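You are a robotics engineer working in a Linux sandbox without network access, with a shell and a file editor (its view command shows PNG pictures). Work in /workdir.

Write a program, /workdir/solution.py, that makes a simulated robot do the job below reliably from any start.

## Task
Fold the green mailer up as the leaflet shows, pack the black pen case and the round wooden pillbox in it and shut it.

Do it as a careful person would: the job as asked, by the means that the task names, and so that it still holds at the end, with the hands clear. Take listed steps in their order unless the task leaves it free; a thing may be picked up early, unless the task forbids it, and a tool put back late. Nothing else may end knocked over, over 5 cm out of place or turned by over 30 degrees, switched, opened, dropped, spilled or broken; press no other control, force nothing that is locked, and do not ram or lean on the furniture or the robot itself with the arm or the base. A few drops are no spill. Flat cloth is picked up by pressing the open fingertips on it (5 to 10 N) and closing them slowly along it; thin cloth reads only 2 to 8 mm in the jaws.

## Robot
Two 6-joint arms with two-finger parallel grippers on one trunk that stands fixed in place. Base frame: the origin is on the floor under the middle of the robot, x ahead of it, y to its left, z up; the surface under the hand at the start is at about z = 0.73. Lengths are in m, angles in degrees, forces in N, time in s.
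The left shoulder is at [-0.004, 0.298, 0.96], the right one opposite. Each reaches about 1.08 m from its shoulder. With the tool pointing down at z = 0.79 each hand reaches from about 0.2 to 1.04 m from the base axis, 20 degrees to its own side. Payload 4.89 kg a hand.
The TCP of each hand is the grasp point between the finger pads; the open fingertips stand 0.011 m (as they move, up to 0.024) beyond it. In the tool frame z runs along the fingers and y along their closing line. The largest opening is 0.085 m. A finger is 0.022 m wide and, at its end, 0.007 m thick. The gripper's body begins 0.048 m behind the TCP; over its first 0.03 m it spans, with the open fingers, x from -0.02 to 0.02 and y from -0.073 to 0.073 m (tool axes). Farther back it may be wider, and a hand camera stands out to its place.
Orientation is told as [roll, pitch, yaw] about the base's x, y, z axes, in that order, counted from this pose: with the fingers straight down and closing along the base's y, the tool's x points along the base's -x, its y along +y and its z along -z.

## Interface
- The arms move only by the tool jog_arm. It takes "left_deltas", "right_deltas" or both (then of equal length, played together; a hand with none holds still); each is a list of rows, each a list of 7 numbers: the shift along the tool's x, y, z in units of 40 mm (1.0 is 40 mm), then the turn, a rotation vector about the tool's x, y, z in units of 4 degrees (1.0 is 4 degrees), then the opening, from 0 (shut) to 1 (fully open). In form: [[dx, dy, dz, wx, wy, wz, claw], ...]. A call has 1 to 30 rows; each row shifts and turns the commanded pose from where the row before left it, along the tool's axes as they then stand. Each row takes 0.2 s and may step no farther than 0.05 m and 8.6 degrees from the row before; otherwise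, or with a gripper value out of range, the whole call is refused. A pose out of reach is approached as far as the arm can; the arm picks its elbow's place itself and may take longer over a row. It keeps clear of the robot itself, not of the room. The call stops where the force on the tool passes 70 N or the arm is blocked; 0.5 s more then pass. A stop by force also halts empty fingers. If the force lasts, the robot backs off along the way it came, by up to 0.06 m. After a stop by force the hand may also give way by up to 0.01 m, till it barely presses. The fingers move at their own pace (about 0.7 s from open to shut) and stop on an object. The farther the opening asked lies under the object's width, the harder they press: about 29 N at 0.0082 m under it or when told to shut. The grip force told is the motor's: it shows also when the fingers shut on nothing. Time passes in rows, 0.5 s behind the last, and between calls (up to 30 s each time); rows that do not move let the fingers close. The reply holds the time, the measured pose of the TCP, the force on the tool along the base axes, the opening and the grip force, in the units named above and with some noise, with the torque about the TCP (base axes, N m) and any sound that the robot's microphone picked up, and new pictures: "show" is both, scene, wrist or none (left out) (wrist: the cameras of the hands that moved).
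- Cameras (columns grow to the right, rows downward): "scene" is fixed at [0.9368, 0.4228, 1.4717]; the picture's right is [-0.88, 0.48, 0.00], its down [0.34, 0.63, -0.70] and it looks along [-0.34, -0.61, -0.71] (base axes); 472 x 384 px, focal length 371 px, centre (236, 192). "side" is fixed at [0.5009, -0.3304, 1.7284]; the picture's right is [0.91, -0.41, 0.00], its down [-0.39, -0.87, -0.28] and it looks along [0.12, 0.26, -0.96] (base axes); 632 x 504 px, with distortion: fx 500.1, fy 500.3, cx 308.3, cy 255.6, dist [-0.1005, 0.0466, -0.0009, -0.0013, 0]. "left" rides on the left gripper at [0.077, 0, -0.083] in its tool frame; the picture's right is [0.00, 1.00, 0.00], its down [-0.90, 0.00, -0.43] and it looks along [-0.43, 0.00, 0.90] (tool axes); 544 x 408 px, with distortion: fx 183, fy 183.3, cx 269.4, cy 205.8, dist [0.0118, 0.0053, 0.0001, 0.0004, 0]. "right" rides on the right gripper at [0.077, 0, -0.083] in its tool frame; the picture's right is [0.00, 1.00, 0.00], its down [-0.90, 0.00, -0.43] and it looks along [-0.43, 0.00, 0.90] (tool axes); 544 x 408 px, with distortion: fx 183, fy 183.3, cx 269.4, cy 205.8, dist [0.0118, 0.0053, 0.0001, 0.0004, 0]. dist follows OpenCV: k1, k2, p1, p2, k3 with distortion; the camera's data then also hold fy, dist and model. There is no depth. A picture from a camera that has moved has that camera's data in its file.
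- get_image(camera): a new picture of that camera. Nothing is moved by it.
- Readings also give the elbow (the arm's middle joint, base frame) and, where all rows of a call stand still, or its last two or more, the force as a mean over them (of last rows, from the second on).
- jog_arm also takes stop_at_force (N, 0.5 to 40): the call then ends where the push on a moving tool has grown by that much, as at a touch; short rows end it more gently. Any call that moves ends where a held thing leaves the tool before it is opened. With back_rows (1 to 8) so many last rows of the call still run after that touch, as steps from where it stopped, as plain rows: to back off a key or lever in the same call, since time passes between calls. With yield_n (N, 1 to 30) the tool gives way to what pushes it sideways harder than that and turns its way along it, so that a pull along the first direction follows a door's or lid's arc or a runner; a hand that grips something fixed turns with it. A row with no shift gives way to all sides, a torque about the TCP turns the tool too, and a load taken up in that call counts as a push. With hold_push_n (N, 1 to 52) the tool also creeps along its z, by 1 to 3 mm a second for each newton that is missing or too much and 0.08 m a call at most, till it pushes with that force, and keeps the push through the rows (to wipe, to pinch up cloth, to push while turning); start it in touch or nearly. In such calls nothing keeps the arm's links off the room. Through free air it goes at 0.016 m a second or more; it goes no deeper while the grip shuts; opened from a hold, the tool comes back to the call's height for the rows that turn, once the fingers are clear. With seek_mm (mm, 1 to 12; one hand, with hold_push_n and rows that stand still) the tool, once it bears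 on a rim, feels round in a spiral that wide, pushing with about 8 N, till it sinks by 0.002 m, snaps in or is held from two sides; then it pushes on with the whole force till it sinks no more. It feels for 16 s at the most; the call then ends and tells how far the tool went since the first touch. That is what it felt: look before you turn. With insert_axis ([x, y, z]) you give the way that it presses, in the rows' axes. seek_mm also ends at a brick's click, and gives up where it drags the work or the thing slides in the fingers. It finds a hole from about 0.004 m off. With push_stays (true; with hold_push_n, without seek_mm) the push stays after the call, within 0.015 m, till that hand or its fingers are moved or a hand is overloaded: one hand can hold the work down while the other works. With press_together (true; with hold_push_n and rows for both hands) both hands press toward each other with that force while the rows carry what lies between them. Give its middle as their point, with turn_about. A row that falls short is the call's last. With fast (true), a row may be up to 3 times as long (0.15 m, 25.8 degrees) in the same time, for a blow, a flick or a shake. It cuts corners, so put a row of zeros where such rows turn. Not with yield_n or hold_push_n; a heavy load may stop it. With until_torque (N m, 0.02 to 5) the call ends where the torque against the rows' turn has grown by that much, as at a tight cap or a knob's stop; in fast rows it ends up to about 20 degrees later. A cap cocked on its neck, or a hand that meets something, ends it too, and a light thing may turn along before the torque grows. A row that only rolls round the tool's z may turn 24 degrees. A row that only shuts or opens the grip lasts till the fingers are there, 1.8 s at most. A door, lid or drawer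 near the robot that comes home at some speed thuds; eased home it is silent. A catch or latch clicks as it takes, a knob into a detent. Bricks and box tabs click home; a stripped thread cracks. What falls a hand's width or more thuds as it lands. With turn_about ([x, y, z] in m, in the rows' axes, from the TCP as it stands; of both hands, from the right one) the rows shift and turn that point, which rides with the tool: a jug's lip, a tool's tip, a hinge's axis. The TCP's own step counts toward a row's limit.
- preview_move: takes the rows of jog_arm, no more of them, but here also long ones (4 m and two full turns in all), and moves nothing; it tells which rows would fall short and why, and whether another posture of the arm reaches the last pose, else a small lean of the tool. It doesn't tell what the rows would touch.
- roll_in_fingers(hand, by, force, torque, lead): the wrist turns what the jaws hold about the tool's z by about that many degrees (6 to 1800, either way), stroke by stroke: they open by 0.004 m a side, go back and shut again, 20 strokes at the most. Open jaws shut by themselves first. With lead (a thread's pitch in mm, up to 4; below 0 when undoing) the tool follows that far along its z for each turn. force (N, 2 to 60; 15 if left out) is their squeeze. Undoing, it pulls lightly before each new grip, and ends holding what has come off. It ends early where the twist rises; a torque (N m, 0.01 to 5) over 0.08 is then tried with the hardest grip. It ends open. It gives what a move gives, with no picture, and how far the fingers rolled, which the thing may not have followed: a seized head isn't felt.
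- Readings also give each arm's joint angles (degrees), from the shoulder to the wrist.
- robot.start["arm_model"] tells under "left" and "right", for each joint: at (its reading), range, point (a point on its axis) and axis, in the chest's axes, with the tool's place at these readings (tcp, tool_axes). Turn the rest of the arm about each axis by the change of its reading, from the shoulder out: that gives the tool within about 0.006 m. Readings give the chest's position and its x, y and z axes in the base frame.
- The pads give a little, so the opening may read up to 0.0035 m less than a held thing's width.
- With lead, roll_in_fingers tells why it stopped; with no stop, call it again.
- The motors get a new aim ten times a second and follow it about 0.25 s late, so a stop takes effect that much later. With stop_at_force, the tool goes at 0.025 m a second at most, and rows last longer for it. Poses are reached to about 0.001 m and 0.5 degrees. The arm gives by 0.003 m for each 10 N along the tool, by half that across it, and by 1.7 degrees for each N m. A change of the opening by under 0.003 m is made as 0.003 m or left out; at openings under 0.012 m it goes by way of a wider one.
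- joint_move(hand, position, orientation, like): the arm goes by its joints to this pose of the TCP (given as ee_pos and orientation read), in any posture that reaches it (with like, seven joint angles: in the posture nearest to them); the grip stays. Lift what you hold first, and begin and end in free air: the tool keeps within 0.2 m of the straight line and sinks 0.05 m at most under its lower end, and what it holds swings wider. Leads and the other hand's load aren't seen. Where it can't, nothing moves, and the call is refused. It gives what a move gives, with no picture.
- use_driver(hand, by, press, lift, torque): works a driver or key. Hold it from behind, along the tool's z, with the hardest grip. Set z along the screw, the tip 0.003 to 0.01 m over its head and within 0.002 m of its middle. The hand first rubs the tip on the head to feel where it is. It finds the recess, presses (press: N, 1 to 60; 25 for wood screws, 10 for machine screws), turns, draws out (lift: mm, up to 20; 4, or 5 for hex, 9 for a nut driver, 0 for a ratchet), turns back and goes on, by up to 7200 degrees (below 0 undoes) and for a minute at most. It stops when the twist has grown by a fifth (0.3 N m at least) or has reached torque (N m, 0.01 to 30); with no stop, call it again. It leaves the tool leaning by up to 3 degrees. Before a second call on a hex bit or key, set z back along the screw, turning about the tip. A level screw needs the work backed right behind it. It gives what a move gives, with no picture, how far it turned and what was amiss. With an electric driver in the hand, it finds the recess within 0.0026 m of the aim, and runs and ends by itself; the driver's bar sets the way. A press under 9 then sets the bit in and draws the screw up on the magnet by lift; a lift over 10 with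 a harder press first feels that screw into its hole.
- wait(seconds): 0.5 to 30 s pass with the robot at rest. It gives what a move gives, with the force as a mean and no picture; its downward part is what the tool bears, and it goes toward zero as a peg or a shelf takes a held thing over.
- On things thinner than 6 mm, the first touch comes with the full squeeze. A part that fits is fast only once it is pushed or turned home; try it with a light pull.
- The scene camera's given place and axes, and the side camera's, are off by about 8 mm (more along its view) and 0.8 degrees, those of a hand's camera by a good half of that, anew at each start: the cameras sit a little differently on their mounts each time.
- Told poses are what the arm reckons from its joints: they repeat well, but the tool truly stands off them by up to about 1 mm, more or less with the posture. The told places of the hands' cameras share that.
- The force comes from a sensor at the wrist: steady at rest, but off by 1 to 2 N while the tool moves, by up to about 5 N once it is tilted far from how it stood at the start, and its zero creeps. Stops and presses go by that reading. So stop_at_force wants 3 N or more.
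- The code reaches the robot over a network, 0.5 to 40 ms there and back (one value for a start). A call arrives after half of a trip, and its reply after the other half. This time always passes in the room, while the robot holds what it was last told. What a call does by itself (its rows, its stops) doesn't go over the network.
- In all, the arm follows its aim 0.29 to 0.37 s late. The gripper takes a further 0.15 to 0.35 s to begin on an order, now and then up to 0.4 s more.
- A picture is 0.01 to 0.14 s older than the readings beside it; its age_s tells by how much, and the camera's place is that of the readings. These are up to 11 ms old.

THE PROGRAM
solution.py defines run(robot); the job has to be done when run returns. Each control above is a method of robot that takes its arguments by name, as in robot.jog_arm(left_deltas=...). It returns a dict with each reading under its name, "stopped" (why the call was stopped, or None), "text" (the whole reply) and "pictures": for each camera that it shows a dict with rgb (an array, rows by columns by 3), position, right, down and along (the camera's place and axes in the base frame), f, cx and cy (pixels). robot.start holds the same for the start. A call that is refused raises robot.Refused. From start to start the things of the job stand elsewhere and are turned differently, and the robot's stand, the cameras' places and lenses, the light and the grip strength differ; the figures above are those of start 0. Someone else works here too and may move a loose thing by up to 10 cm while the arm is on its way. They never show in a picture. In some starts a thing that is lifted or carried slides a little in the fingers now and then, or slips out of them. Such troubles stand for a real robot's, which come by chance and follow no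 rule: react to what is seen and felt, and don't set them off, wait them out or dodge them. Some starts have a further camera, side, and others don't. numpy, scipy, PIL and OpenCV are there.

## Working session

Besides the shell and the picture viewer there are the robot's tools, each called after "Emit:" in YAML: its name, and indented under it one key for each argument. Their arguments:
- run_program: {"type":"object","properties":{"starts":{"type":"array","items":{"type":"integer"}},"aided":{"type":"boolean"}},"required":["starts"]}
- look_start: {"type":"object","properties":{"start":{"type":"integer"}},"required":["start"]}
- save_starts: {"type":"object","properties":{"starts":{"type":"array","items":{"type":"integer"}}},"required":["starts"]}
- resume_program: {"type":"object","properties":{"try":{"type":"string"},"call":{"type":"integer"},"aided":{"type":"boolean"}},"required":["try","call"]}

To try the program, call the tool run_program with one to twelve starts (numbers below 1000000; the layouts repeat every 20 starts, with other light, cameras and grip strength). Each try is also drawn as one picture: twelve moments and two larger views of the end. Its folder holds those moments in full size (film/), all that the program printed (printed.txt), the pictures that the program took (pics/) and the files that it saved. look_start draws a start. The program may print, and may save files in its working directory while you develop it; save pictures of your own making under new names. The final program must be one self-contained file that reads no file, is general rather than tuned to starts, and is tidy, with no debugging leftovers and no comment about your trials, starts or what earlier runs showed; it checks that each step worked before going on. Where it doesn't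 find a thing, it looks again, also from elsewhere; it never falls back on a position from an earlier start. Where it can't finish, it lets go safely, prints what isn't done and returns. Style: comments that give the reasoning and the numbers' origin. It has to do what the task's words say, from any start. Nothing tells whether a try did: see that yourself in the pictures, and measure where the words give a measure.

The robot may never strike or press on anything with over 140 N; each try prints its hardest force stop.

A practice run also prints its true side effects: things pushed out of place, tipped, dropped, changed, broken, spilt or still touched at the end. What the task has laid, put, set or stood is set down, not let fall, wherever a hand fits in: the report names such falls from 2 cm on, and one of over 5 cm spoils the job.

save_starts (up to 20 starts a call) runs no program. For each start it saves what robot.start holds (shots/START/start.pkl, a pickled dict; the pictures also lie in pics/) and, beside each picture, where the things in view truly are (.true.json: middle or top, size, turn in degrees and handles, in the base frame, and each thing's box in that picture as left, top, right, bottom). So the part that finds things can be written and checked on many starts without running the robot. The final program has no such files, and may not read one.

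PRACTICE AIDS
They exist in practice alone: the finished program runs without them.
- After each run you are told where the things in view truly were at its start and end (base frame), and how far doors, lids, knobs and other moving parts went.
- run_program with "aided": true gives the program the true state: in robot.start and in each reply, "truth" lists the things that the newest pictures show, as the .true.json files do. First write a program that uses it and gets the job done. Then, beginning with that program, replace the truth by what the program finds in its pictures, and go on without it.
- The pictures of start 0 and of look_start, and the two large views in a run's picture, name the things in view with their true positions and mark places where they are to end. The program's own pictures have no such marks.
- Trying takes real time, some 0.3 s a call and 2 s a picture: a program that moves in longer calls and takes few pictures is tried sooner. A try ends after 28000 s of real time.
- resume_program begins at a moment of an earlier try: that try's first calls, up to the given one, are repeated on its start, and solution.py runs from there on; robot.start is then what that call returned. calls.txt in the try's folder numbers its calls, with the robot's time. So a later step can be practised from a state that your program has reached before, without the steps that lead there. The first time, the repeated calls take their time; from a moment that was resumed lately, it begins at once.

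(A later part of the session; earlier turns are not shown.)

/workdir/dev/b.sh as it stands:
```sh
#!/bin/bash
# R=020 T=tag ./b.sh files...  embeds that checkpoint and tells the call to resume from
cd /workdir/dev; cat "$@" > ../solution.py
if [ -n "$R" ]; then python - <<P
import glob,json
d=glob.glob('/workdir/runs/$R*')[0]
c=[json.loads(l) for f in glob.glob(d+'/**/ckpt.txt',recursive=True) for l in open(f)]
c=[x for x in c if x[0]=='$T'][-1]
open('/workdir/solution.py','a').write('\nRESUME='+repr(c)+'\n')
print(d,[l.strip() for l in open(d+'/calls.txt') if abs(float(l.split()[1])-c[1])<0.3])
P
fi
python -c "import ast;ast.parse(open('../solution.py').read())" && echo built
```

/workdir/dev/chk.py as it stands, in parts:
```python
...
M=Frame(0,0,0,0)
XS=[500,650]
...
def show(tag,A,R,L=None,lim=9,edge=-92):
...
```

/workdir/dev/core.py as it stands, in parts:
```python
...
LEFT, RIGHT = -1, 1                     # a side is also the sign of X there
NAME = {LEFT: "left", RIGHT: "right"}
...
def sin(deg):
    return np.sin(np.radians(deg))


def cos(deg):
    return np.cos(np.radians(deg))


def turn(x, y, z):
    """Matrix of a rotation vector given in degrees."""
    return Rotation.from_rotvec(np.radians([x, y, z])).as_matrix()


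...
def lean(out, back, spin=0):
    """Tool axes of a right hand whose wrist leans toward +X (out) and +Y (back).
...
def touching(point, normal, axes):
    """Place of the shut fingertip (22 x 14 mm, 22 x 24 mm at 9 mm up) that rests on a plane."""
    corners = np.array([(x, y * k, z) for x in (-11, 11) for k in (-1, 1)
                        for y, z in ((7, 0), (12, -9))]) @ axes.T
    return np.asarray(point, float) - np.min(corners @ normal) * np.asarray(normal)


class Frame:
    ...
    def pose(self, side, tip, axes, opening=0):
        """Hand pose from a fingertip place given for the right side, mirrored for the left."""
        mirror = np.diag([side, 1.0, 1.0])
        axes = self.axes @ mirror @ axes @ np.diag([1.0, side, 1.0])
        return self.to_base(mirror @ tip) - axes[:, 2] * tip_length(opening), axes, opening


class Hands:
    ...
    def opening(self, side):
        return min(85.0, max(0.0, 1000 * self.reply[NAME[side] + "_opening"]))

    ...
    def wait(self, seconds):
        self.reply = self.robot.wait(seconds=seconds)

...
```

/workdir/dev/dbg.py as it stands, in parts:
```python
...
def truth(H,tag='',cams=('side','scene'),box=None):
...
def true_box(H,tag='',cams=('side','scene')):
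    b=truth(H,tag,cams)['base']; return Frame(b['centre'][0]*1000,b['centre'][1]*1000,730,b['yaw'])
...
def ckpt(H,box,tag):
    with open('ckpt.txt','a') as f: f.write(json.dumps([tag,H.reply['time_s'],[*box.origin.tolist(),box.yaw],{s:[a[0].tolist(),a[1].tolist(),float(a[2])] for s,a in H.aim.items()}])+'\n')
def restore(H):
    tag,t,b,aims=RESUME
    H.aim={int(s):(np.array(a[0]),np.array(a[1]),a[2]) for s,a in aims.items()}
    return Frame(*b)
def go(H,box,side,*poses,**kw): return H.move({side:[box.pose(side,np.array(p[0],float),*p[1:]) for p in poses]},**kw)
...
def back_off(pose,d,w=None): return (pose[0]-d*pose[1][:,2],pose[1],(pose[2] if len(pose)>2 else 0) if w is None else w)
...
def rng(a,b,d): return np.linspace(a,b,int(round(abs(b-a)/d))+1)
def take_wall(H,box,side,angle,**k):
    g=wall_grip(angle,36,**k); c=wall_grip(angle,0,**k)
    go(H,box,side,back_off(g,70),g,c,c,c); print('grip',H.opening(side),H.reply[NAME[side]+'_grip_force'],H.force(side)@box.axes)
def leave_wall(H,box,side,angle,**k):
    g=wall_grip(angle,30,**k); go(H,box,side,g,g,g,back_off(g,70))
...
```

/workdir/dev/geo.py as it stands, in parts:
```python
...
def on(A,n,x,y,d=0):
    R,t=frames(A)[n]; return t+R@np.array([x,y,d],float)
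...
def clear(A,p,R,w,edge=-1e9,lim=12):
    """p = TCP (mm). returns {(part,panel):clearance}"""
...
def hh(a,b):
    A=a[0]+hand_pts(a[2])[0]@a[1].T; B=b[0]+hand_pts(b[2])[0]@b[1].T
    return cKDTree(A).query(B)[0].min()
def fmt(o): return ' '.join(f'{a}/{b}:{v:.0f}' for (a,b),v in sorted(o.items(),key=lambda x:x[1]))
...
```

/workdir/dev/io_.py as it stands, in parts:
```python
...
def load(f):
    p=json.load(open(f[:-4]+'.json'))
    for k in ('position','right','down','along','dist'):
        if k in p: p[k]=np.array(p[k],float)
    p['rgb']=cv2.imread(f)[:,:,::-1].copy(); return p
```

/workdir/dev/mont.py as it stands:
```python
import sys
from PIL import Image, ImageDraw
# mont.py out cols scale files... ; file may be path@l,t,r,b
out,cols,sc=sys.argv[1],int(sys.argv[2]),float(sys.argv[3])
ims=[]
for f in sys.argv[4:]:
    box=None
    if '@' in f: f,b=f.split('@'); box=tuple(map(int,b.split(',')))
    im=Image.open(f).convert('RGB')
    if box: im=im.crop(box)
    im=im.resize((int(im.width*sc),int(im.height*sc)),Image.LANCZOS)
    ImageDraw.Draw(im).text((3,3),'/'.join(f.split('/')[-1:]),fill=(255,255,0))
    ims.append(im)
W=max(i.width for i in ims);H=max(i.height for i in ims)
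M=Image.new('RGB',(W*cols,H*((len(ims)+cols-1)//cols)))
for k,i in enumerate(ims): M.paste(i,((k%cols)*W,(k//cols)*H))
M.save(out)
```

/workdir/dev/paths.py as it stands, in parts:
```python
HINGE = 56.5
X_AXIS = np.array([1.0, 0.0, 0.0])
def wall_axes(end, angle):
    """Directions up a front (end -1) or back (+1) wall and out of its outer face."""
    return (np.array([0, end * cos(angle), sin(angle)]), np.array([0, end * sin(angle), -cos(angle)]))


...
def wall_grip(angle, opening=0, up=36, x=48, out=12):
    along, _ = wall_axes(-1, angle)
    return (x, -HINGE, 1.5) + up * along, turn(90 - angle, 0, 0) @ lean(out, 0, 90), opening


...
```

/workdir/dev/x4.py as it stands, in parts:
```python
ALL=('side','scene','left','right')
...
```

View /workdir/start0/pics/000_scene.png

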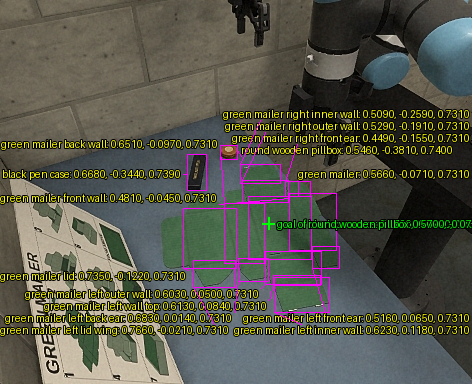

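View /workdir/start0/pics/000_side.png

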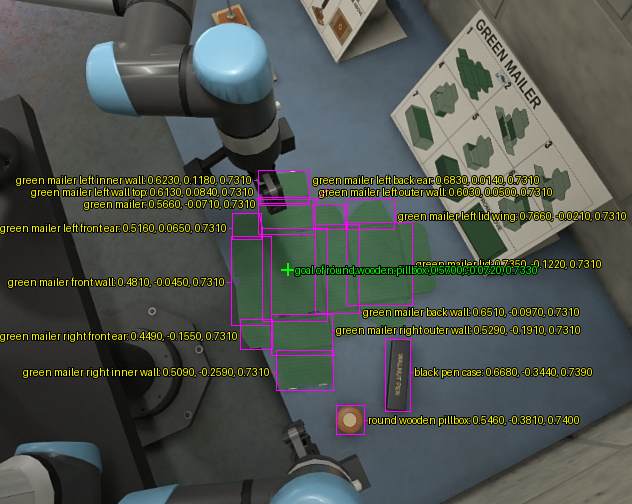

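```bash
cd /workdir; python dev/mont.py a.png 2 1.3 runs/028_start17/pics/217_side.png runs/028_start17/pics/218_scene.png runs/028_start17/pics/219_left.png runs/028_start17/pics/220_right.png; tail -25 runs/028_start17/printed.txt; cat shots/17/pics/000_side.true.json | python -c "
import json,sys
d=json.load(sys.stdin)
T=d if isinstance(d,list) else d.get('things')
for t in T[:6]: print(t)
for t in T:
    if 'now' not in t: print(t)
"
```

```text
[r150 o=31.3] t=184 ([0.573, 0.033, 0.731], -89.0, 0) B=86 F=88 beL=90 beR=86 feL=93 feR=93 inL=47 lid=1 outL=90 topL=98 FL [ 0.9 -1.6  2.2] FR [ 0.4 -1.9  7.6]
[deep o=15.1] t=186 ([0.574, 0.031, 0.731], -89.0, 0) B=86 F=88 beL=90 beR=86 feL=90 feR=93 inL=111 outL=90 topL=69 topR=1 FL [-9.4 -0.1 10.9] FR [ 2.2 -1.   7.2]
[rot o=9.2] t=188 ([0.573, 0.032, 0.732], -89.0, 0) B=86 F=88 beL=90 beR=86 feL=90 feR=93 inL=112 outL=90 topL=68 topR=1 FL [-2.2  0.4 -3.2] FR [ 1.6 -2.2  7.4]
  >> heard: click, click
[down o=9.2] t=190 ([0.573, 0.032, 0.731], -89.0, 0) B=86 F=88 beL=90 beR=86 feL=90 feR=93 inL=99 outL=90 topL=81 topR=1 FL [-7.9 -6.9 34.3] FR [0.8 0.6 4.6]
[free o=0.0] t=194 ([0.573, 0.033, 0.732], -89.0, 0) B=88 F=88 beL=90 beR=86 feL=90 feR=93 inL=98 lid=1 outL=90 topL=82 FL [-0.9  0.1 -0.1] FR [-0.7  0.   5.8]
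[strip o=0.0] t=196 ([0.573, 0.033, 0.731], -89.0, 0) B=88 F=88 beL=90 beR=86 feL=90 feR=93 inL=86 lid=1 outL=90 topL=94 FL [ 0.2 -8.8 36.1] FR [-1.2  1.4  5.1]
[left o=0.0] t=198 ([0.573, 0.033, 0.732], -89.0, 0) B=88 F=88 beR=86 feL=90 feR=93 inL=86 outL=90 topL=93 topR=1 FL [-0.2  0.1  0. ] FR [ 0.2 -0.5  7. ]
[] t=201 ([0.573, 0.033, 0.732], -89.0, 0) B=88 F=88 beR=86 feL=90 feR=93 inL=86 outL=90 topL=93 topR=1 FL [ 0.2  0.8 -0.3] FR [-0.3  1.5  6.3]
grip 2.7 25.1 [-0.  -0.2 -0.8]
[tilted] t=208 ([0.578, 0.033, 0.753], -89.0, 21) B=88 F=89 beR=86 feL=90 feR=93 inL=86 lid=1 outL=90 topL=93 topR=1 FL [-0.  -0.1 -1.6] FR [-0.9 -0.1 -0.2]
[hooked] t=212 ([0.577, 0.034, 0.753], -89.0, 21) B=88 F=89 feL=90 feR=93 inL=86 inR=8 outL=90 outR=9 topL=93 topR=8 FL [-2.3 -1.  -1.7] FR [ 2.8  0.2 -0.6]
[lowered] t=214 ([0.574, 0.033, 0.733], -88.0, 1) B=88 F=89 feL=90 feR=93 inL=86 inR=9 outL=90 outR=17 topL=93 topR=10 FL [-0.4  0.8  5.5] FR [ 0.8 -1.  -1. ]
[side up] t=216 ([0.574, 0.033, 0.733], -89.0, 1) F=89 beL=90 beR=90 feL=90 feR=93 inL=86 inR=10 outL=90 outR=90 topL=93 topR=12 FL [-1.4 -0.4  6.6] FR [ 2.  -0.6 -0.7]
[side rest] t=222 ([0.573, 0.032, 0.733], -89.0, 1) B=88 F=89 beL=90 feR=93 inL=86 inR=1 outL=90 topL=93 topR=1 FL [-1.6 -0.6  7.5] FR [-0.9 -1.1 -1.3]
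[r150 o=31.5] t=228 ([0.573, 0.033, 0.732], -89.0, 0) B=88 F=88 beL=90 feR=93 inL=86 inR=46 outL=90 outR=90 topL=93 topR=99 FL [-1.4 -0.2  6.6] FR [-1.9 -1.   2.5]
[deep o=15.1] t=230 ([0.574, 0.034, 0.731], -89.0, 0) B=88 F=88 beL=90 feR=90 inL=86 inR=112 outL=90 outR=90 topL=93 topR=68 FL [-4.8 -0.4  5.8] FR [ 9.6 -0.4 10. ]
[rot o=9.2] t=232 ([0.573, 0.033, 0.732], -89.0, 0) B=88 F=88 beL=90 feR=90 inL=86 inR=112 outL=90 outR=90 topL=93 topR=68 FL [-3.8 -1.3  6.4] FR [ 0.2  0.7 -2.3]
  >> heard: click, click
[down o=9.2] t=234 ([0.573, 0.033, 0.731], -89.0, 0) B=88 F=88 beL=90 feR=90 inL=86 inR=99 outL=90 outR=90 topL=93 topR=81 FL [-3.1  1.4  4.5] FR [ 7.1 -8.  34.1]
[free o=0.0] t=238 ([0.573, 0.033, 0.732], -89.0, 1) B=89 F=89 beL=90 feR=90 inL=86 inR=98 outL=90 outR=90 topL=93 topR=81 FL [-0.9 -0.4  6.3] FR [-0.2 -0.5  0.5]
[strip o=0.0] t=240 ([0.573, 0.033, 0.731], -89.0, 0) B=89 F=88 beL=90 feR=90 inL=86 inR=86 outL=90 outR=90 topL=93 topR=94 FL [-0.9  1.7  4.6] FR [ 0.7 -6.2 36. ]
[left o=0.0] t=242 ([0.573, 0.032, 0.732], -89.0, 1) B=89 F=89 beL=90 feR=90 inL=86 inR=86 outL=90 outR=90 topL=93 topR=93 FL [-3.  -0.5  6.7] FR [-0.9 -0.2 -0.5]
{'name': 'green mailer', 'centre': [0.522, -0.023, 0.731], 'size': [0.186, 0.113, 0.003], 'yaw': -88.0, 'tilt': 0, 'foot_top_z': [0.73, 0.733], 'box': [221, 261, 313, 353]}
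{'name': 'black pen case', 'centre': [0.785, -0.282, 0.739], 'size': [0.135, 0.036, 0.019], 'yaw': 151.0, 'tilt': 0, 'foot_top_z': [0.73, 0.749], 'box': [400, 302, 464, 331]}
{'name': 'green mailer inside', 'top': [0.526, -0.023, 0.733], 'size': [0.142, 0.086], 'yaw': -88.0}
{'name': 'round wooden pillbox', 'centre': [0.658, -0.239, 0.74], 'size': [0.051, 0.051, 0.02], 'yaw': 148.0, 'tilt': 0, 'foot_top_z': [0.73, 0.75], 'box': [365, 326, 389, 350]}
{'name': 'green mailer left outer wall', 'centre': [0.519, 0.103, 0.731], 'moves': 'turns', 'axis': [1.0, 0.03, 0.0], 'pivot': [0.519, 0.07, 0.731], 'now': -0.0, 'shut_open': [90.0, 0.0], 'box': [202, 240, 259, 292]}
{'name': 'green mailer left back ear', 'centre': [0.606, 0.095, 0.731], 'handles': [[0.602, 0.114, 0.731]], 'moves': 'turns', 'axis': [1.0, 0.03, 0.0], 'pivot': [0.609, 0.069, 0.731], 'now': 0.0, 'shut_open': [90.0, 0.0], 'box': [248, 236, 280, 260]}
{'name': 'green mailer', 'centre': [0.522, -0.023, 0.731], 'size': [0.186, 0.113, 0.003], 'yaw': -88.0, 'tilt': 0, 'foot_top_z': [0.73, 0.733], 'box': [221, 261, 313, 353]}
{'name': 'black pen case', 'centre': [0.785, -0.282, 0.739], 'size': [0.135, 0.036, 0.019], 'yaw': 151.0, 'tilt': 0, 'foot_top_z': [0.73, 0.749], 'box': [400, 302, 464, 331]}
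{'name': 'green mailer inside', 'top': [0.526, -0.023, 0.733], 'size': [0.142, 0.086], 'yaw': -88.0}
{'name': 'round wooden pillbox', 'centre': [0.658, -0.239, 0.74], 'size': [0.051, 0.051, 0.02], 'yaw': 148.0, 'tilt': 0, 'foot_top_z': [0.73, 0.75], 'box': [365, 326, 389, 350]}
```

View /workdir/a.png

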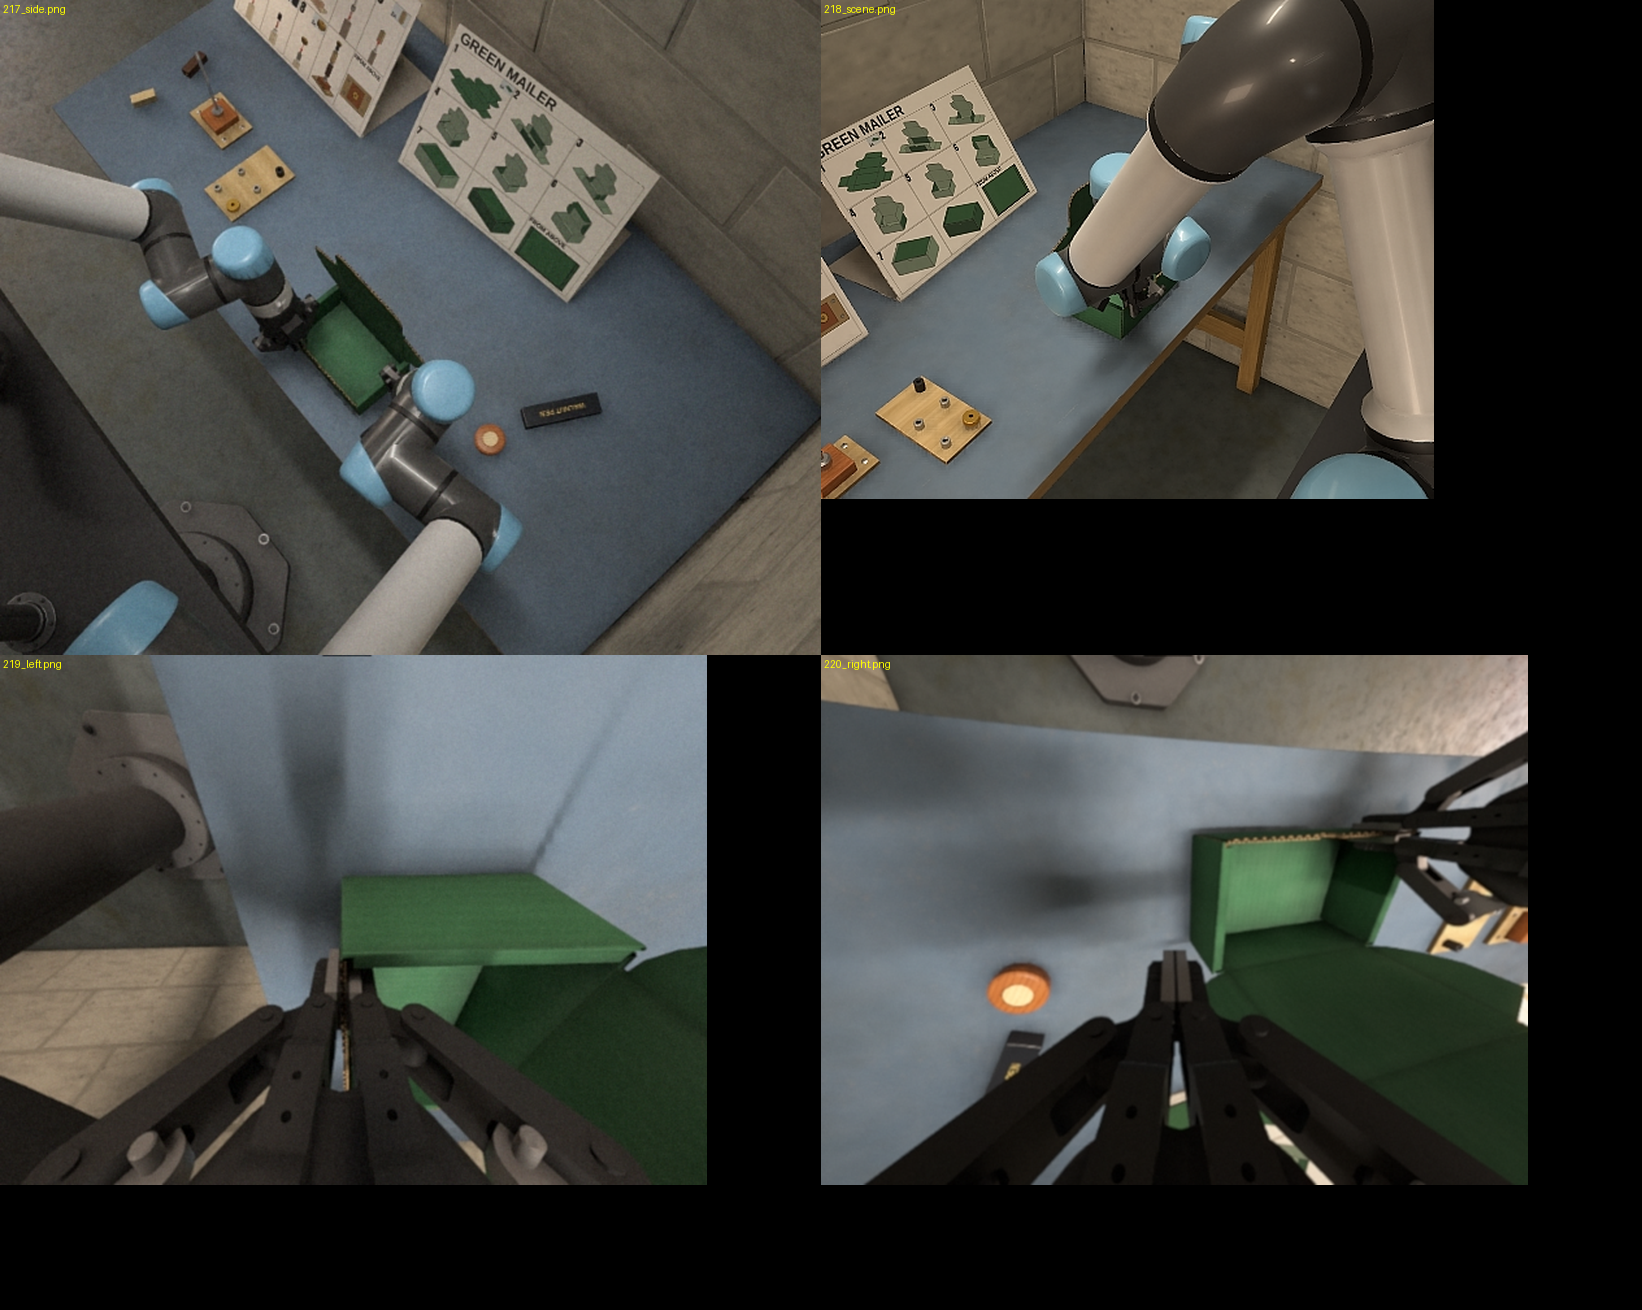

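```bash
cd /workdir/dev; cat >> paths.py <<'E'


LID_HINGE = np.array([0, HINGE, 66.5])


def lid_axes(angle):
    """Directions along the lid (or flap) and out of its outer face; 0 is upright, 90 shut."""
    return wall_axes(1, 90 + angle)


def wing_push(angle):
    up, out = lid_axes(0)
    at = lambda *values: np.interp(angle, [-25, 0, 30, 60, 90, 130, 165], values)
    axes = lean(at(45, 45, 42, 36, 26, 10, 3), at(8, 0, -10, -18, -25, -27, -28))
    along, outside = cos(angle) * X_AXIS - sin(angle) * out, sin(angle) * X_AXIS + cos(angle) * out
    point = LID_HINGE + 82 * X_AXIS + 42 * up + 38 * along + 1.5 * outside
    return touching(point, outside, axes), axes


def flap_grip(lid, flap, opening=0, x=20, up=14):
    along, _ = lid_axes(lid + flap)
    knee = LID_HINGE + x * X_AXIS + 109.7 * lid_axes(lid)[0]
    return knee + up * along, turn(lid + flap, 0, 0) @ lean(0, 0, 90), opening
E
cat > s3.py <<'E'
exec(open('chk.py').read())
XS[:]=[550,700]
A0={'front':89,'back':89,'fearR':90,'fearL':90,'bearR':90,'bearL':90,'outR':90,'outL':90,'topR':93,'topL':93,'inR':86,'inL':86}
L=wall_grip(88,x=58)
for a in (-25,0,30,60,90,110,130,150,165): show(f'w{a}',{**A0,'wingR':max(a,0)},wing_push(a),L,lim=12)
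A0.update(wingR=90,wingL=90)
for l,f in ((0,0),(-10,20),(-20,45),(-30,70),(-40,90),(-45,105),(-45,115)): show(f'f{l},{f}',{**A0,'lid':l,'flap':f},flap_grip(l,f,3),L,lim=12)
E
python s3.py
```

```text
w-25 tip=[109.  88. 108.]  []  || L: fol/front:8 tip1/topL:9 fol/topL:10 fol/inL:10 link/topL:10 link/inL:10 link/front:10 tip-1/topL:10 link/outL:11 link/fearL:11 hh=181 []
w0 tip=[120.  69. 108.] tip-1/wingR:-1 tip1/wingR:-1 fol/wingR:2 link/wingR:3 []  || L: fol/front:8 tip1/topL:9 fol/topL:10 fol/inL:10 link/topL:10 link/inL:10 link/front:10 tip-1/topL:10 link/outL:11 link/fearL:11 hh=177 []
w30 tip=[122.  50. 108.] tip1/wingR:-1 tip-1/wingR:2 fol/wingR:5 link/wingR:9 coup/wingR:12 []  || L: fol/front:8 tip1/topL:9 fol/topL:10 fol/inL:10 link/topL:10 link/inL:10 link/front:10 tip-1/topL:10 link/outL:11 link/fearL:11 hh=167 []
w60 tip=[113.  30. 108.] tip1/wingR:-1 tip-1/wingR:5 fol/wingR:9 coup/wingR:12 []  || L: fol/front:8 tip1/topL:9 fol/topL:10 fol/inL:10 link/topL:10 link/inL:10 link/front:10 tip-1/topL:10 link/outL:11 link/fearL:11 hh=145 []
w90 tip=[ 92.  18. 108.] tip1/wingR:-0 tip-1/wingR:7 fol/wingR:9 coup/wingR:12 []  || L: fol/front:8 tip1/topL:9 fol/topL:10 fol/inL:10 link/topL:10 link/inL:10 link/front:10 tip-1/topL:10 link/outL:11 link/fearL:11 hh=104 []
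w110 tip=[ 79.  17. 108.] tip1/wingR:1 tip-1/wingR:7 fol/wingR:10 []  || L: fol/front:8 tip1/topL:9 fol/topL:10 fol/inL:10 link/topL:10 link/inL:10 link/front:10 tip-1/topL:10 link/outL:11 link/fearL:11 hh=77 []
w130 tip=[ 67.  19. 108.] tip1/wingR:1 tip-1/wingR:6 fol/wingR:11 []  || L: fol/front:8 tip1/topL:9 fol/topL:10 fol/inL:10 link/topL:10 link/inL:10 link/front:10 tip-1/topL:10 link/outL:11 link/fearL:11 hh=51 []
w150 tip=[ 56.  26. 108.] tip1/wingR:2 tip-1/wingR:5 []  || L: fol/front:8 tip1/topL:9 fol/topL:10 fol/inL:10 link/topL:10 link/inL:10 link/front:10 tip-1/topL:10 link/outL:11 link/fearL:11 hh=34 []
w165 tip=[ 49.  35. 108.] tip1/wingR:2 tip-1/wingR:4 []  || L: fol/front:8 tip1/topL:9 fol/topL:10 fol/inL:10 link/topL:10 link/inL:10 link/front:10 tip-1/topL:10 link/outL:11 link/fearL:11 hh=29 []
f0,0 tip=[ 20.  57. 190.] tip-1/flap:-0 link/flap:0 fol/flap:0 tip1/flap:3 []  || L: coup/wingL:1 fol/front:8 tip1/topL:9 fol/topL:10 fol/inL:10 link/topL:10 link/inL:10 link/front:10 tip-1/topL:10 link/outL:11 link/fearL:11 hh=85 []
f-10,20 tip=[ 20.  73. 188.] tip-1/flap:0 link/flap:0 fol/flap:1 tip1/flap:3 []  || L: coup/wingL:8 fol/front:8 tip1/topL:9 fol/topL:10 fol/inL:10 link/topL:10 link/inL:10 link/front:10 tip-1/topL:10 link/outL:11 link/fearL:11 hh=82 []
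f-20,45 tip=[ 20.  88. 182.] tip-1/flap:-0 fol/flap:0 link/flap:1 tip1/flap:3 []  || L: fol/front:8 tip1/topL:9 fol/topL:10 fol/inL:10 link/topL:10 link/inL:10 link/front:10 tip-1/topL:10 link/outL:11 link/fearL:11 hh=63 []
f-30,70 tip=[ 20. 102. 172.] tip-1/flap:-1 fol/flap:-0 link/flap:1 tip1/flap:2 []  || L: fol/front:8 tip1/topL:9 fol/topL:10 fol/inL:10 link/topL:10 link/inL:10 link/front:10 tip-1/topL:10 link/outL:11 link/fearL:11 hh=45 [] arms=50
f-40,90 tip=[ 20. 116. 160.] tip-1/flap:-1 fol/flap:-1 tip1/flap:1 link/flap:2 []  || L: fol/front:8 tip1/topL:9 fol/topL:10 fol/inL:10 link/topL:10 link/inL:10 link/front:10 tip-1/topL:10 link/outL:11 link/fearL:11 hh=47 [] arms=39
f-45,105 tip=[ 20. 122. 151.] fol/flap:-1 tip-1/flap:-1 tip1/flap:0 link/flap:2 []  || L: fol/front:8 tip1/topL:9 fol/topL:10 fol/inL:10 link/topL:10 link/inL:10 link/front:10 tip-1/topL:10 link/outL:11 link/fearL:11 hh=19 [] arms=38
f-45,115 tip=[ 20. 121. 149.] fol/flap:-1 tip-1/flap:-1 tip1/flap:-0 link/flap:2 tip1/lid:10 []  || L: fol/front:8 tip1/topL:9 fol/topL:10 fol/inL:10 link/topL:10 link/inL:10 link/front:10 tip-1/topL:10 link/outL:11 link/fearL:11 hh=7 [] arms=29
```

```bash
cd /workdir/dev; cat > s3.py <<'E'
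exec(open('chk.py').read())
XS[:]=[550,700]
A0={'front':89,'back':89,'fearR':90,'fearL':90,'bearR':90,'bearL':90,'outR':90,'outL':90,'topR':93,'topL':93,'inR':86,'inL':86}
L=wall_grip(88,x=50,out=30,up=44)
A0.update(wingR=90,wingL=90)
show('open',A0,wall_grip(88,30,x=50,out=30,up=44),L,lim=12)
for l,f in ((0,0),(-30,70),(-45,105),(-45,115)): show(f'f{l},{f}',{**A0,'lid':l,'flap':f},flap_grip(l,f,3,x=30),L,lim=8)
E
python s3.py
cat > x5.py <<'E'
HOLD=dict(x=50,out=30,up=44)
def wing(H,box,side):
    s=wing_push(-25)
    go(H,box,side,((200,0,150),s[1]),((200,s[0][1],150),s[1]),(s[0]+(25,0,0),s[1]),*[wing_push(a) for a in rng(-25,95,12)]); truth(H,'wing 95',cams=(NAME[side],'side'),box=box)
    go(H,box,side,*[wing_push(a) for a in rng(107,168,12)]); truth(H,'wing max',cams=(NAME[side],'side'),box=box); H.wait(2)
    go(H,box,side,*[wing_push(a) for a in rng(150,70,16)],back_off(wing_push(70),70))
    truth(H,'wing rest',cams=(NAME[side],'side'),box=box)
def flap(H,box,side):
    G=lambda l,f,w=0: flap_grip(l,f,w,x=30)
    go(H,box,side,((130,0,255),lean(10,0,90),70),up(G(0,0,70),62),G(0,0,70),*[G(0,0)]*4); truth(H,f'flap held {H.opening(side):.1f}',box=box,cams=ALL)
    for l,f in ((-15,30),(-30,65),(-45,105)):
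        go(H,box,side,*[G(l+k*3,f-k*7) for k in (3,2,1,0)]); truth(H,f'flap {l} {f}',box=box,cams=('side',))
    H.wait(3)
    go(H,box,side,*[G(-45+k*4,105-k*9) for k in range(1,6)],*[G(-25,60,40)]*3,back_off(G(-25,60,40),70)); truth(H,'flap rest',box=box,cams=ALL)
E
cat > m.py <<'E'
def main(H):
    box=restore(H)
    wing(H,box,RIGHT)
    go(H,box,RIGHT,((130,-50,150),lean(30,-2,90)))
    box=true_box(H)
    take_wall(H,box,RIGHT,88,**HOLD); go(H,box,LEFT,wall_grip(88,x=58)); leave_wall(H,box,LEFT,88,x=58)
    go(H,box,RIGHT,up(wall_grip(88,**HOLD),-3))
    wing(H,box,LEFT); ckpt(H,box,'wings')
    flap(H,box,LEFT); ckpt(H,box,'flap')
E
R=028 T=rolled2 ./b.sh core.py paths.py dbg.py x4.py x5.py m.py
```

```text
open tip=[ 50. -58.  45.] coup/wingR:-1 link/topR:7 link/outR:8 link/inR:8 fol/inR:8 fol/topR:8 tip-1/inR:9 tip-1/topR:9 link/fearR:9 fol/fearR:12 fol/outR:12 []  || L: coup/wingL:0 link/topL:7 link/front:7 fol/front:7 link/outL:8 link/inL:8 fol/topL:8 fol/inL:8 link/fearL:8 tip1/topL:9 tip-1/topL:10 fol/fearL:11 fol/outL:12 hh=81 []
f0,0 tip=[ 30.  57. 190.] tip-1/flap:-0 link/flap:0 fol/flap:0 tip1/flap:3 []  || L: coup/wingL:0 link/topL:7 link/front:7 fol/front:7 link/outL:8 link/inL:8 fol/topL:8 fol/inL:8 hh=116 []
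f-30,70 tip=[ 30. 102. 172.] tip-1/flap:-1 fol/flap:-0 link/flap:1 tip1/flap:2 []  || L: link/topL:7 link/front:7 fol/front:7 link/outL:8 link/inL:8 fol/topL:8 fol/inL:8 hh=84 []
f-45,105 tip=[ 30. 122. 151.] fol/flap:-1 tip-1/flap:-1 tip1/flap:0 link/flap:2 []  || L: link/topL:7 link/front:7 fol/front:7 link/outL:8 link/inL:8 fol/topL:8 fol/inL:8 hh=48 []
f-45,115 tip=[ 30. 121. 149.] fol/flap:-1 tip-1/flap:-1 tip1/flap:-0 link/flap:2 []  || L: link/topL:7 link/front:7 fol/front:7 link/outL:8 link/inL:8 fol/topL:8 fol/inL:8 hh=31 []
/workdir/runs/028_start17 ['186 241.8 s jog_arm', '187 241.8 s get_image', '188 241.8 s get_image', '189 241.8 s get_image', '190 241.8 s get_image']
built
```

Emit:
resume_program:
  try: "runs/028_start17"
  call: 186
  aided: true

```text
start 17: the program ran to its end; ended at 292 s after 44 calls; force stops 0; side effects: order box front is still touched; picture: runs/029_start17/film.png
truly, at the start (base frame, m): green mailer middle [0.522, -0.023, 0.731], turned -88.0 degrees; black pen case middle [0.785, -0.282, 0.739], turned 151.0 degrees; green mailer inside top [0.526, -0.023, 0.733], turned -88.0 degrees; round wooden pillbox middle [0.658, -0.239, 0.74], turned 148.0 degrees; green mailer left outer wall middle [0.519, 0.103, 0.731], turned to -0.0 degrees (shut 90.0, open 0.0); green mailer left back ear middle [0.606, 0.095, 0.731], turned to 0.0 degrees (shut 90.0, open 0.0); green mailer left wall top middle [0.518, 0.139, 0.731], turned to 0.0 degrees (shut 90.0, open 0.0); green mailer back wall middle [0.611, -0.02, 0.731], turned to -0.0 degrees (shut 90.0, open 0.0); green mailer left inner wall middle [0.517, 0.174, 0.731], turned to 0.0 degrees (shut 90.0, open 0.0); green mailer left front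 ear middle [0.431, 0.09, 0.731], turned to -0.0 degrees (shut 90.0, open 0.0); green mailer left lid wing middle [0.696, 0.088, 0.731], turned to 0.0 degrees (shut 90.0, open 0.0); green mailer front wall middle [0.433, -0.025, 0.731], turned to -0.0 degrees (shut 90.0, open 0.0); green mailer lid middle [0.698, -0.018, 0.731], turned to -0.0 degrees (shut 90.0, open 0.0); green mailer right back ear middle [0.613, -0.135, 0.731], turned to 0.0 degrees (shut 90.0, open 0.0); green mailer right outer wall middle [0.525, -0.149, 0.731], turned to -0.0 degrees (shut 90.0, open 0.0); green mailer right inner wall middle [0.527, -0.22, 0.731], turned to 0.0 degrees (shut 90.0, open 0.0)
truly, at the end (base frame, m): green mailer middle [0.573, 0.032, 0.732], turned -89.0 degrees; black pen case middle [0.785, -0.282, 0.739], turned 151.0 degrees; green mailer inside top [0.577, 0.032, 0.734], turned -89.0 degrees; round wooden pillbox middle [0.658, -0.239, 0.74], turned 148.0 degrees; green mailer right wall top middle [0.574, -0.058, 0.797], turned to 93.0 degrees (shut 90.0, open 0.0); green mailer front wall middle [0.516, 0.031, 0.764], turned to 88.7 degrees (shut 90.0, open 0.0); green mailer right inner wall middle [0.575, -0.054, 0.765], turned to 86.4 degrees (shut 90.0, open 0.0); green mailer tuck flap middle [0.646, 0.033, 0.924], turned to 57.0 degrees (shut 90.0, open 0.0); green mailer right outer wall middle [0.575, -0.061, 0.765], turned to 89.6 degrees (shut 90.0, open 0.0); green mailer right lid wing middle [0.625, -0.049, 0.858], turned to 89.6 degrees (shut 90.0, open 0.0); green mailer back wall middle [0.63, 0.033, 0.765], turned to 89.9 degrees (shut 90.0, open 0.0); green mailer left lid wing middle [0.623, 0.116, 0.857], turned to 88.8 degrees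 (shut 90.0, open 0.0); green mailer lid middle [0.647, 0.034, 0.85], turned to -18.8 degrees (shut 90.0, open 0.0); green mailer left inner wall middle [0.572, 0.119, 0.765], turned to 86.4 degrees (shut 90.0, open 0.0); green mailer left wall top middle [0.571, 0.122, 0.797], turned to 92.9 degrees (shut 90.0, open 0.0); green mailer left outer wall middle [0.572, 0.126, 0.765], turned to 89.6 degrees (shut 90.0, open 0.0)
truly, parts that move: green mailer left outer wall turns from 90 (shut) to 0 (open) degrees: -0 at the start, -0 to 90.4 on the way, 89.6 at the end; green mailer left back ear turns from 90 (shut) to 0 (open) degrees: 0 at the start, 0 to 90 on the way, 89.5 at the end; green mailer left wall top turns from 90 (shut) to 0 (open) degrees: 0 at the start, 0 to 98.5 on the way, 92.9 at the end; green mailer back wall turns from 90 (shut) to 0 (open) degrees: -0 at the start, -0 to 89.9 on the way, 89.9 at the end; green mailer left inner wall turns from 90 (shut) to 0 (open) degrees: 0 at the start, 0 to 111.8 on the way, 86.4 at the end; green mailer left front ear turns from 90 (shut) to 0 (open) degrees: -0 at the start, -0 to 93.2 on the way, 89.5 at the end; green mailer left lid wing turns from 90 (shut) to 0 (open) degrees: 0 at the start, 0 to 159.1 on the way, 88.8 at the end; green mailer front wall turns from 90 (shut) to 0 (open) degrees: -0 at the start, -0 to 91.2 on the way, 88.7 at the end
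[wing 95] t=246 ([0.573, 0.033, 0.735], -89.0, 4) F=91 beL=90 beR=90 feL=90 feR=90 inL=86 inR=86 outL=90 outR=90 topL=93 topR=93 wingR=96 FL [-2.  -1.5  5.9] FR [ 2.3 -0.  -0.7]
[wing max] t=248 ([0.575, 0.033, 0.732], -88.0, 0) F=88 beL=90 beR=90 feL=90 inL=86 inR=86 lid=-2 outL=90 topL=93 topR=93 wingR=161 FL [-0.7  0.6  5. ] FR [ 1.  -2.2 -0.4]
[wing rest] t=253 ([0.573, 0.033, 0.732], -89.0, 1) B=89 F=89 beL=90 feL=90 feR=90 inL=86 lid=-2 outL=90 topL=93 topR=93 wingR=90 FL [-1.8 -1.   7.3] FR [-1.3 -1.3 -1.3]
[] t=256 ([0.573, 0.033, 0.732], -89.0, 1) B=89 F=89 beL=90 feL=90 feR=90 inL=86 lid=-1 outL=90 topL=93 topR=93 wingR=90 FL [-0.4 -0.3  5.1] FR [-0.8  0.3 -0.6]
grip 3.2 25.5 [-0.8  0.7 -0.6]
[wing 95] t=269 ([0.573, 0.033, 0.732], -89.0, 0) F=89 feL=90 inL=86 inR=86 outL=90 outR=90 topL=93 topR=93 wingL=94 wingR=90 FL [-2.6  0.4 -1. ] FR [ 0.1 -0.9  5.5]
[wing max] t=271 ([0.574, 0.032, 0.732], -90.0, 0) F=89 feR=90 inL=86 inR=86 lid=-3 outL=90 outR=90 topL=93 topR=93 wingL=159 wingR=90 FL [-2.1 -1.1 -1. ] FR [ 0.4 -0.4  5.8]
[wing rest] t=276 ([0.573, 0.032, 0.732], -89.0, 0) B=89 F=89 inL=86 inR=86 lid=-1 outL=90 outR=90 topL=93 topR=93 wingL=89 wingR=90 FL [-1.2 -0.1 -1.3] FR [ 0.6 -1.6  6.2]
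[flap held 3.2] t=281 ([0.573, 0.032, 0.732], -89.0, 1) B=89 F=89 inL=86 inR=86 outL=90 outR=90 topL=93 topR=93 wingL=89 wingR=90 FL [-0.1  1.9 -0.4] FR [ 0.8 -3.7  6.8]
[flap -15 30] t=282 ([0.574, 0.032, 0.731], -89.0, 0) B=86 F=88 flap=25 inL=86 inR=86 lid=-7 outL=90 outR=90 topL=93 topR=93 wingL=89 wingR=90 FL [ 1.  -2.5  0.7] FR [0.3 0.8 5.3]
[flap -30 65] t=284 ([0.574, 0.032, 0.731], -89.0, 0) B=85 F=88 flap=59 inL=86 inR=86 lid=-19 outL=90 outR=90 topL=93 topR=93 wingL=89 wingR=90 FL [-1.2 -1.4  4.2] FR [0.  1.2 5.5]
[flap -45 105] t=286 ([0.574, 0.032, 0.731], -89.0, 0) B=87 F=88 beL=90 flap=101 inL=86 inR=86 lid=-38 outR=90 topL=93 topR=93 wingL=89 wingR=90 FL [-0.7  0.6  4.6] FR [ 0.2 -0.6  5.8]
[flap rest] t=292 ([0.573, 0.032, 0.732], -89.0, 1) B=90 F=89 flap=57 inL=86 inR=86 lid=-19 outL=90 outR=90 topL=93 topR=93 wingL=89 wingR=90 FL [-1.4 -0.1 -1.7] FR [ 1.  -0.9  5.9]
```

```bash
cd /workdir; ls runs/029_start17/pics/*.png | tail -4 | xargs python dev/mont.py a.png 2 1.0; cat runs/029_start17/ckpt.txt | cut -c1-60
```

```text
["wings", 275.6, [573.0, 33.0, 730.0, -89.0], {"-1": [[564.3
["flap", 292.0, [573.0, 33.0, 730.0, -89.0], {"-1": [[614.13
```

View /workdir/a.png

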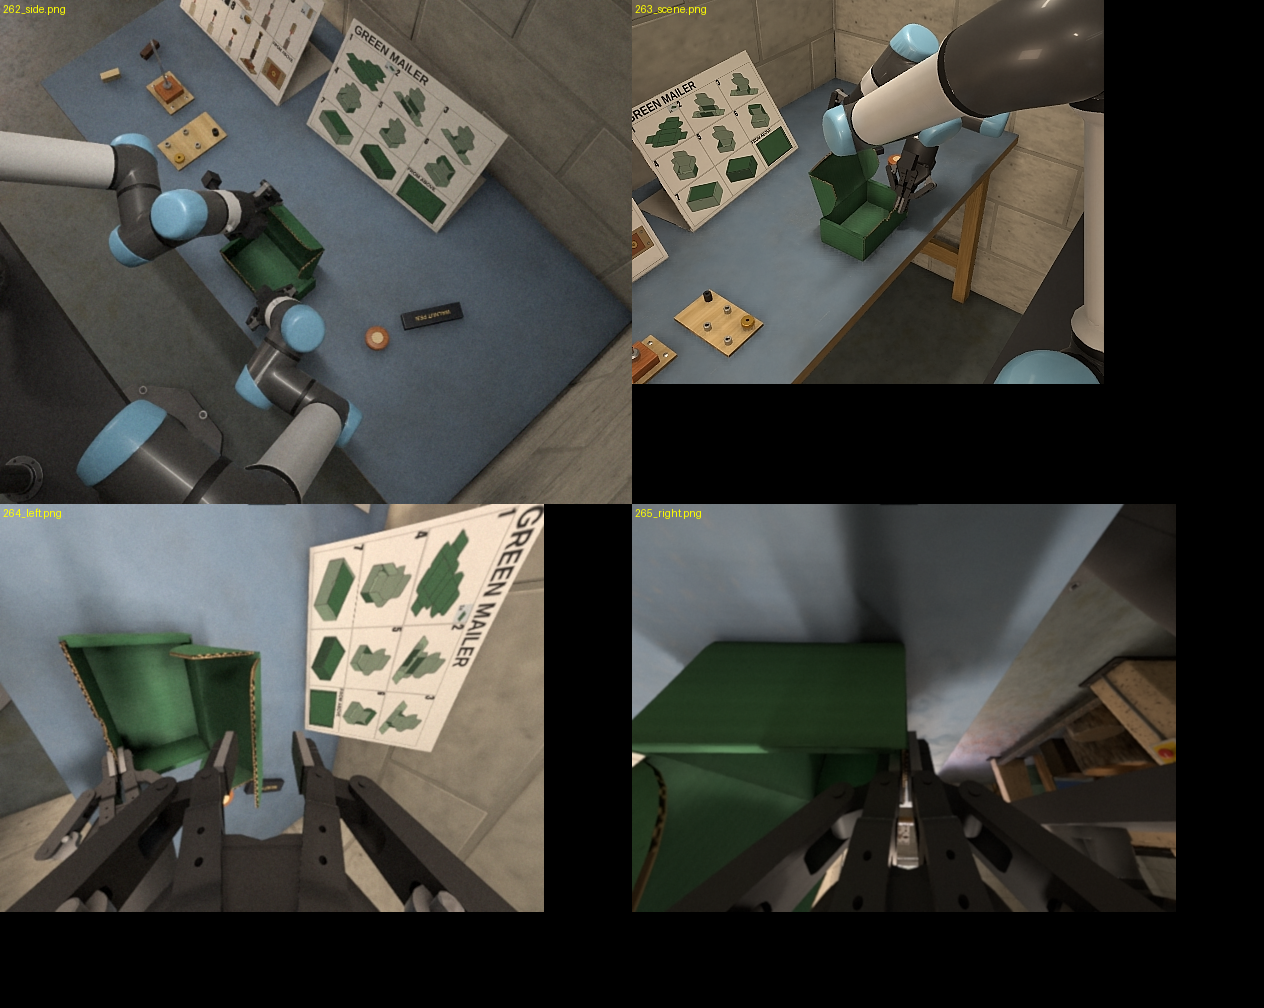

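```bash
cd /workdir/dev; cat >> paths.py <<'E'


def flap_push(lid, flap, x=10, at=36):
    """the fingertip rolls on the flap without sliding"""
    along, outside = lid_axes(lid + flap)
    tilt = np.interp(lid + flap, [30, 90, 175], [-8, 0, 24])
    slant = tilt - (lid + flap - 90)
    point = LID_HINGE + x * X_AXIS + 109.7 * lid_axes(lid)[0] + 1.5 * outside
    return point + (at + 11 * np.sign(slant) * (1 - cos(slant))) * along + 11 * abs(sin(slant)) * outside, lean(0, -tilt)


def lid_press(lid, x=0, at=92):
    along, outside = lid_axes(lid)
    axes = lean(0, 0)
    return touching(LID_HINGE + x * X_AXIS + at * along + 1.5 * outside, outside, axes), axes


def rim_press(depth, y=0):
    return np.array([100, y, 68 - 5 * sin(25) / cos(25) - depth]), lean(25, 0, 90)
E
cat > s3.py <<'E'
exec(open('chk.py').read())
XS[:]=[550,700]
A0={'front':89,'back':89,'fearR':90,'fearL':90,'bearR':90,'bearL':90,'outR':90,'outL':90,'topR':93,'topL':93,'inR':86,'inL':86}
L=wall_grip(88,x=50,out=30,up=44)
A0.update(wingR=90,wingL=90,lid=-19,flap=57)
def S(t,A,R,L=None):
    show(t,A,R,None,lim=7)
    if L: l=M.pose(-1,np.array(L[0],float),*L[1:]); print('      hh',round(hh(M.pose(1,np.array(R[0],float),*R[1:]),l)), fmt({k:v for k,v in clear(A,*l,lim=7).items() if k[1] in('lid','flap','wingL')}))
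for z in (90,50,30,11): S(f'pen{z}',A0,((6,0,z),lean(0,0,90),36),L)
S('open',A0,((6,0,11),lean(0,0,90),42),L)
for y in (-33,-2): S(f'push{y}',A0,((10,y,11),lean(0,6),0),L)
for z in (90,8): S(f'pill{z}',A0,((12,-17,z),lean(0,0),60),L)
L=rim_press(0)
for l,f in ((-19,57),(0,62),(20,72),(35,85),(48,105),(55,117),(62,114),(68,108)):
    S(f'c{l},{f}',{**A0,'lid':l,'flap':f},flap_push(l,f),L); print('      tip',on:=geo.on({**A0,'back':90,'lid':l,'flap':f},'flap',0,290).round())
for l,f in ((68,104),(90,90)): S(f'p{l}',{**A0,'lid':l,'flap':f},lid_press(l),L)
E
python s3.py
```

```text
pen90 tip=[ 6  0 90] coup/flap:6 []
      hh 28 
pen50 tip=[ 6  0 50]  []
      hh 23 
pen30 tip=[ 6  0 30] cam/wingR:1 []
      hh 22 
pen11 tip=[ 6  0 11] cam/wingR:1 coup/lid:5 coup/back:5 coup/front:5 []
      hh 21 
open tip=[ 6  0 11] cam/wingR:1 coup/lid:2 coup/front:3 coup/back:3 fol/front:4 fol/back:4 fol/lid:4 []
      hh 20 
push-33 tip=[ 10 -33  11] tip1/base:7 tip-1/base:7 []
      hh 12 
push-2 tip=[10 -2 11] box/lid:6 tip1/base:7 tip-1/base:7 []
      hh 21 
pill90 tip=[ 12 -17  90]  []
      hh 11 
pill8 tip=[ 12 -17   8] tip1/base:5 tip-1/base:5 []
      hh 6 
c-19,57 tip=[ 10.  75. 207.] tip1/flap:-1 tip-1/flap:-1 []
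      hh 102 
      tip [  0.  56. 217.]
c0,62 tip=[ 10.  27. 199.] tip1/flap:-1 tip-1/flap:-1 []
      hh 84 
      tip [  0.   5. 204.]
c20,72 tip=[ 10. -17. 170.] tip1/flap:-1 tip-1/flap:-1 []
      hh 68 
      tip [  0. -40. 168.]
c35,85 tip=[ 10. -40. 144.] tip1/flap:-0 tip-1/flap:-0 []
      hh 60 tip1/wingL:7 tip-1/wingL:7
      tip [  0. -57. 127.]
c48,105 tip=[ 10. -48. 115.] tip1/flap:1 tip-1/flap:1 []
      hh 62 tip-1/wingL:7 tip1/wingL:7
      tip [  0. -52.  88.]
c55,117 tip=[ 10. -48. 101.] tip1/flap:2 tip-1/flap:2 []
      hh 66 tip-1/wingL:7 tip1/wingL:7
      tip [  0. -42.  71.]
c62,114 tip=[ 10. -54.  89.] tip1/flap:1 tip-1/flap:1 []
      hh 72 tip-1/wingL:7 tip1/wingL:7
      tip [  0. -44.  59.]
c68,108 tip=[ 10. -59.  78.] tip1/flap:1 tip-1/flap:1 []
      hh 77 tip-1/wingL:7 tip1/wingL:7
      tip [  0. -49.  49.]
p68 tip=[  0. -27. 106.] tip1/lid:-1 tip-1/lid:-1 tip1/flap:4 tip-1/flap:4 []
      hh 32 tip-1/wingL:7 tip1/wingL:7
p90 tip=[  0. -36.  68.] tip1/lid:-1 tip-1/lid:-1 tip1/flap:4 tip-1/flap:4 []
      hh 42 tip-1/wingL:7 tip-1/lid:7
```

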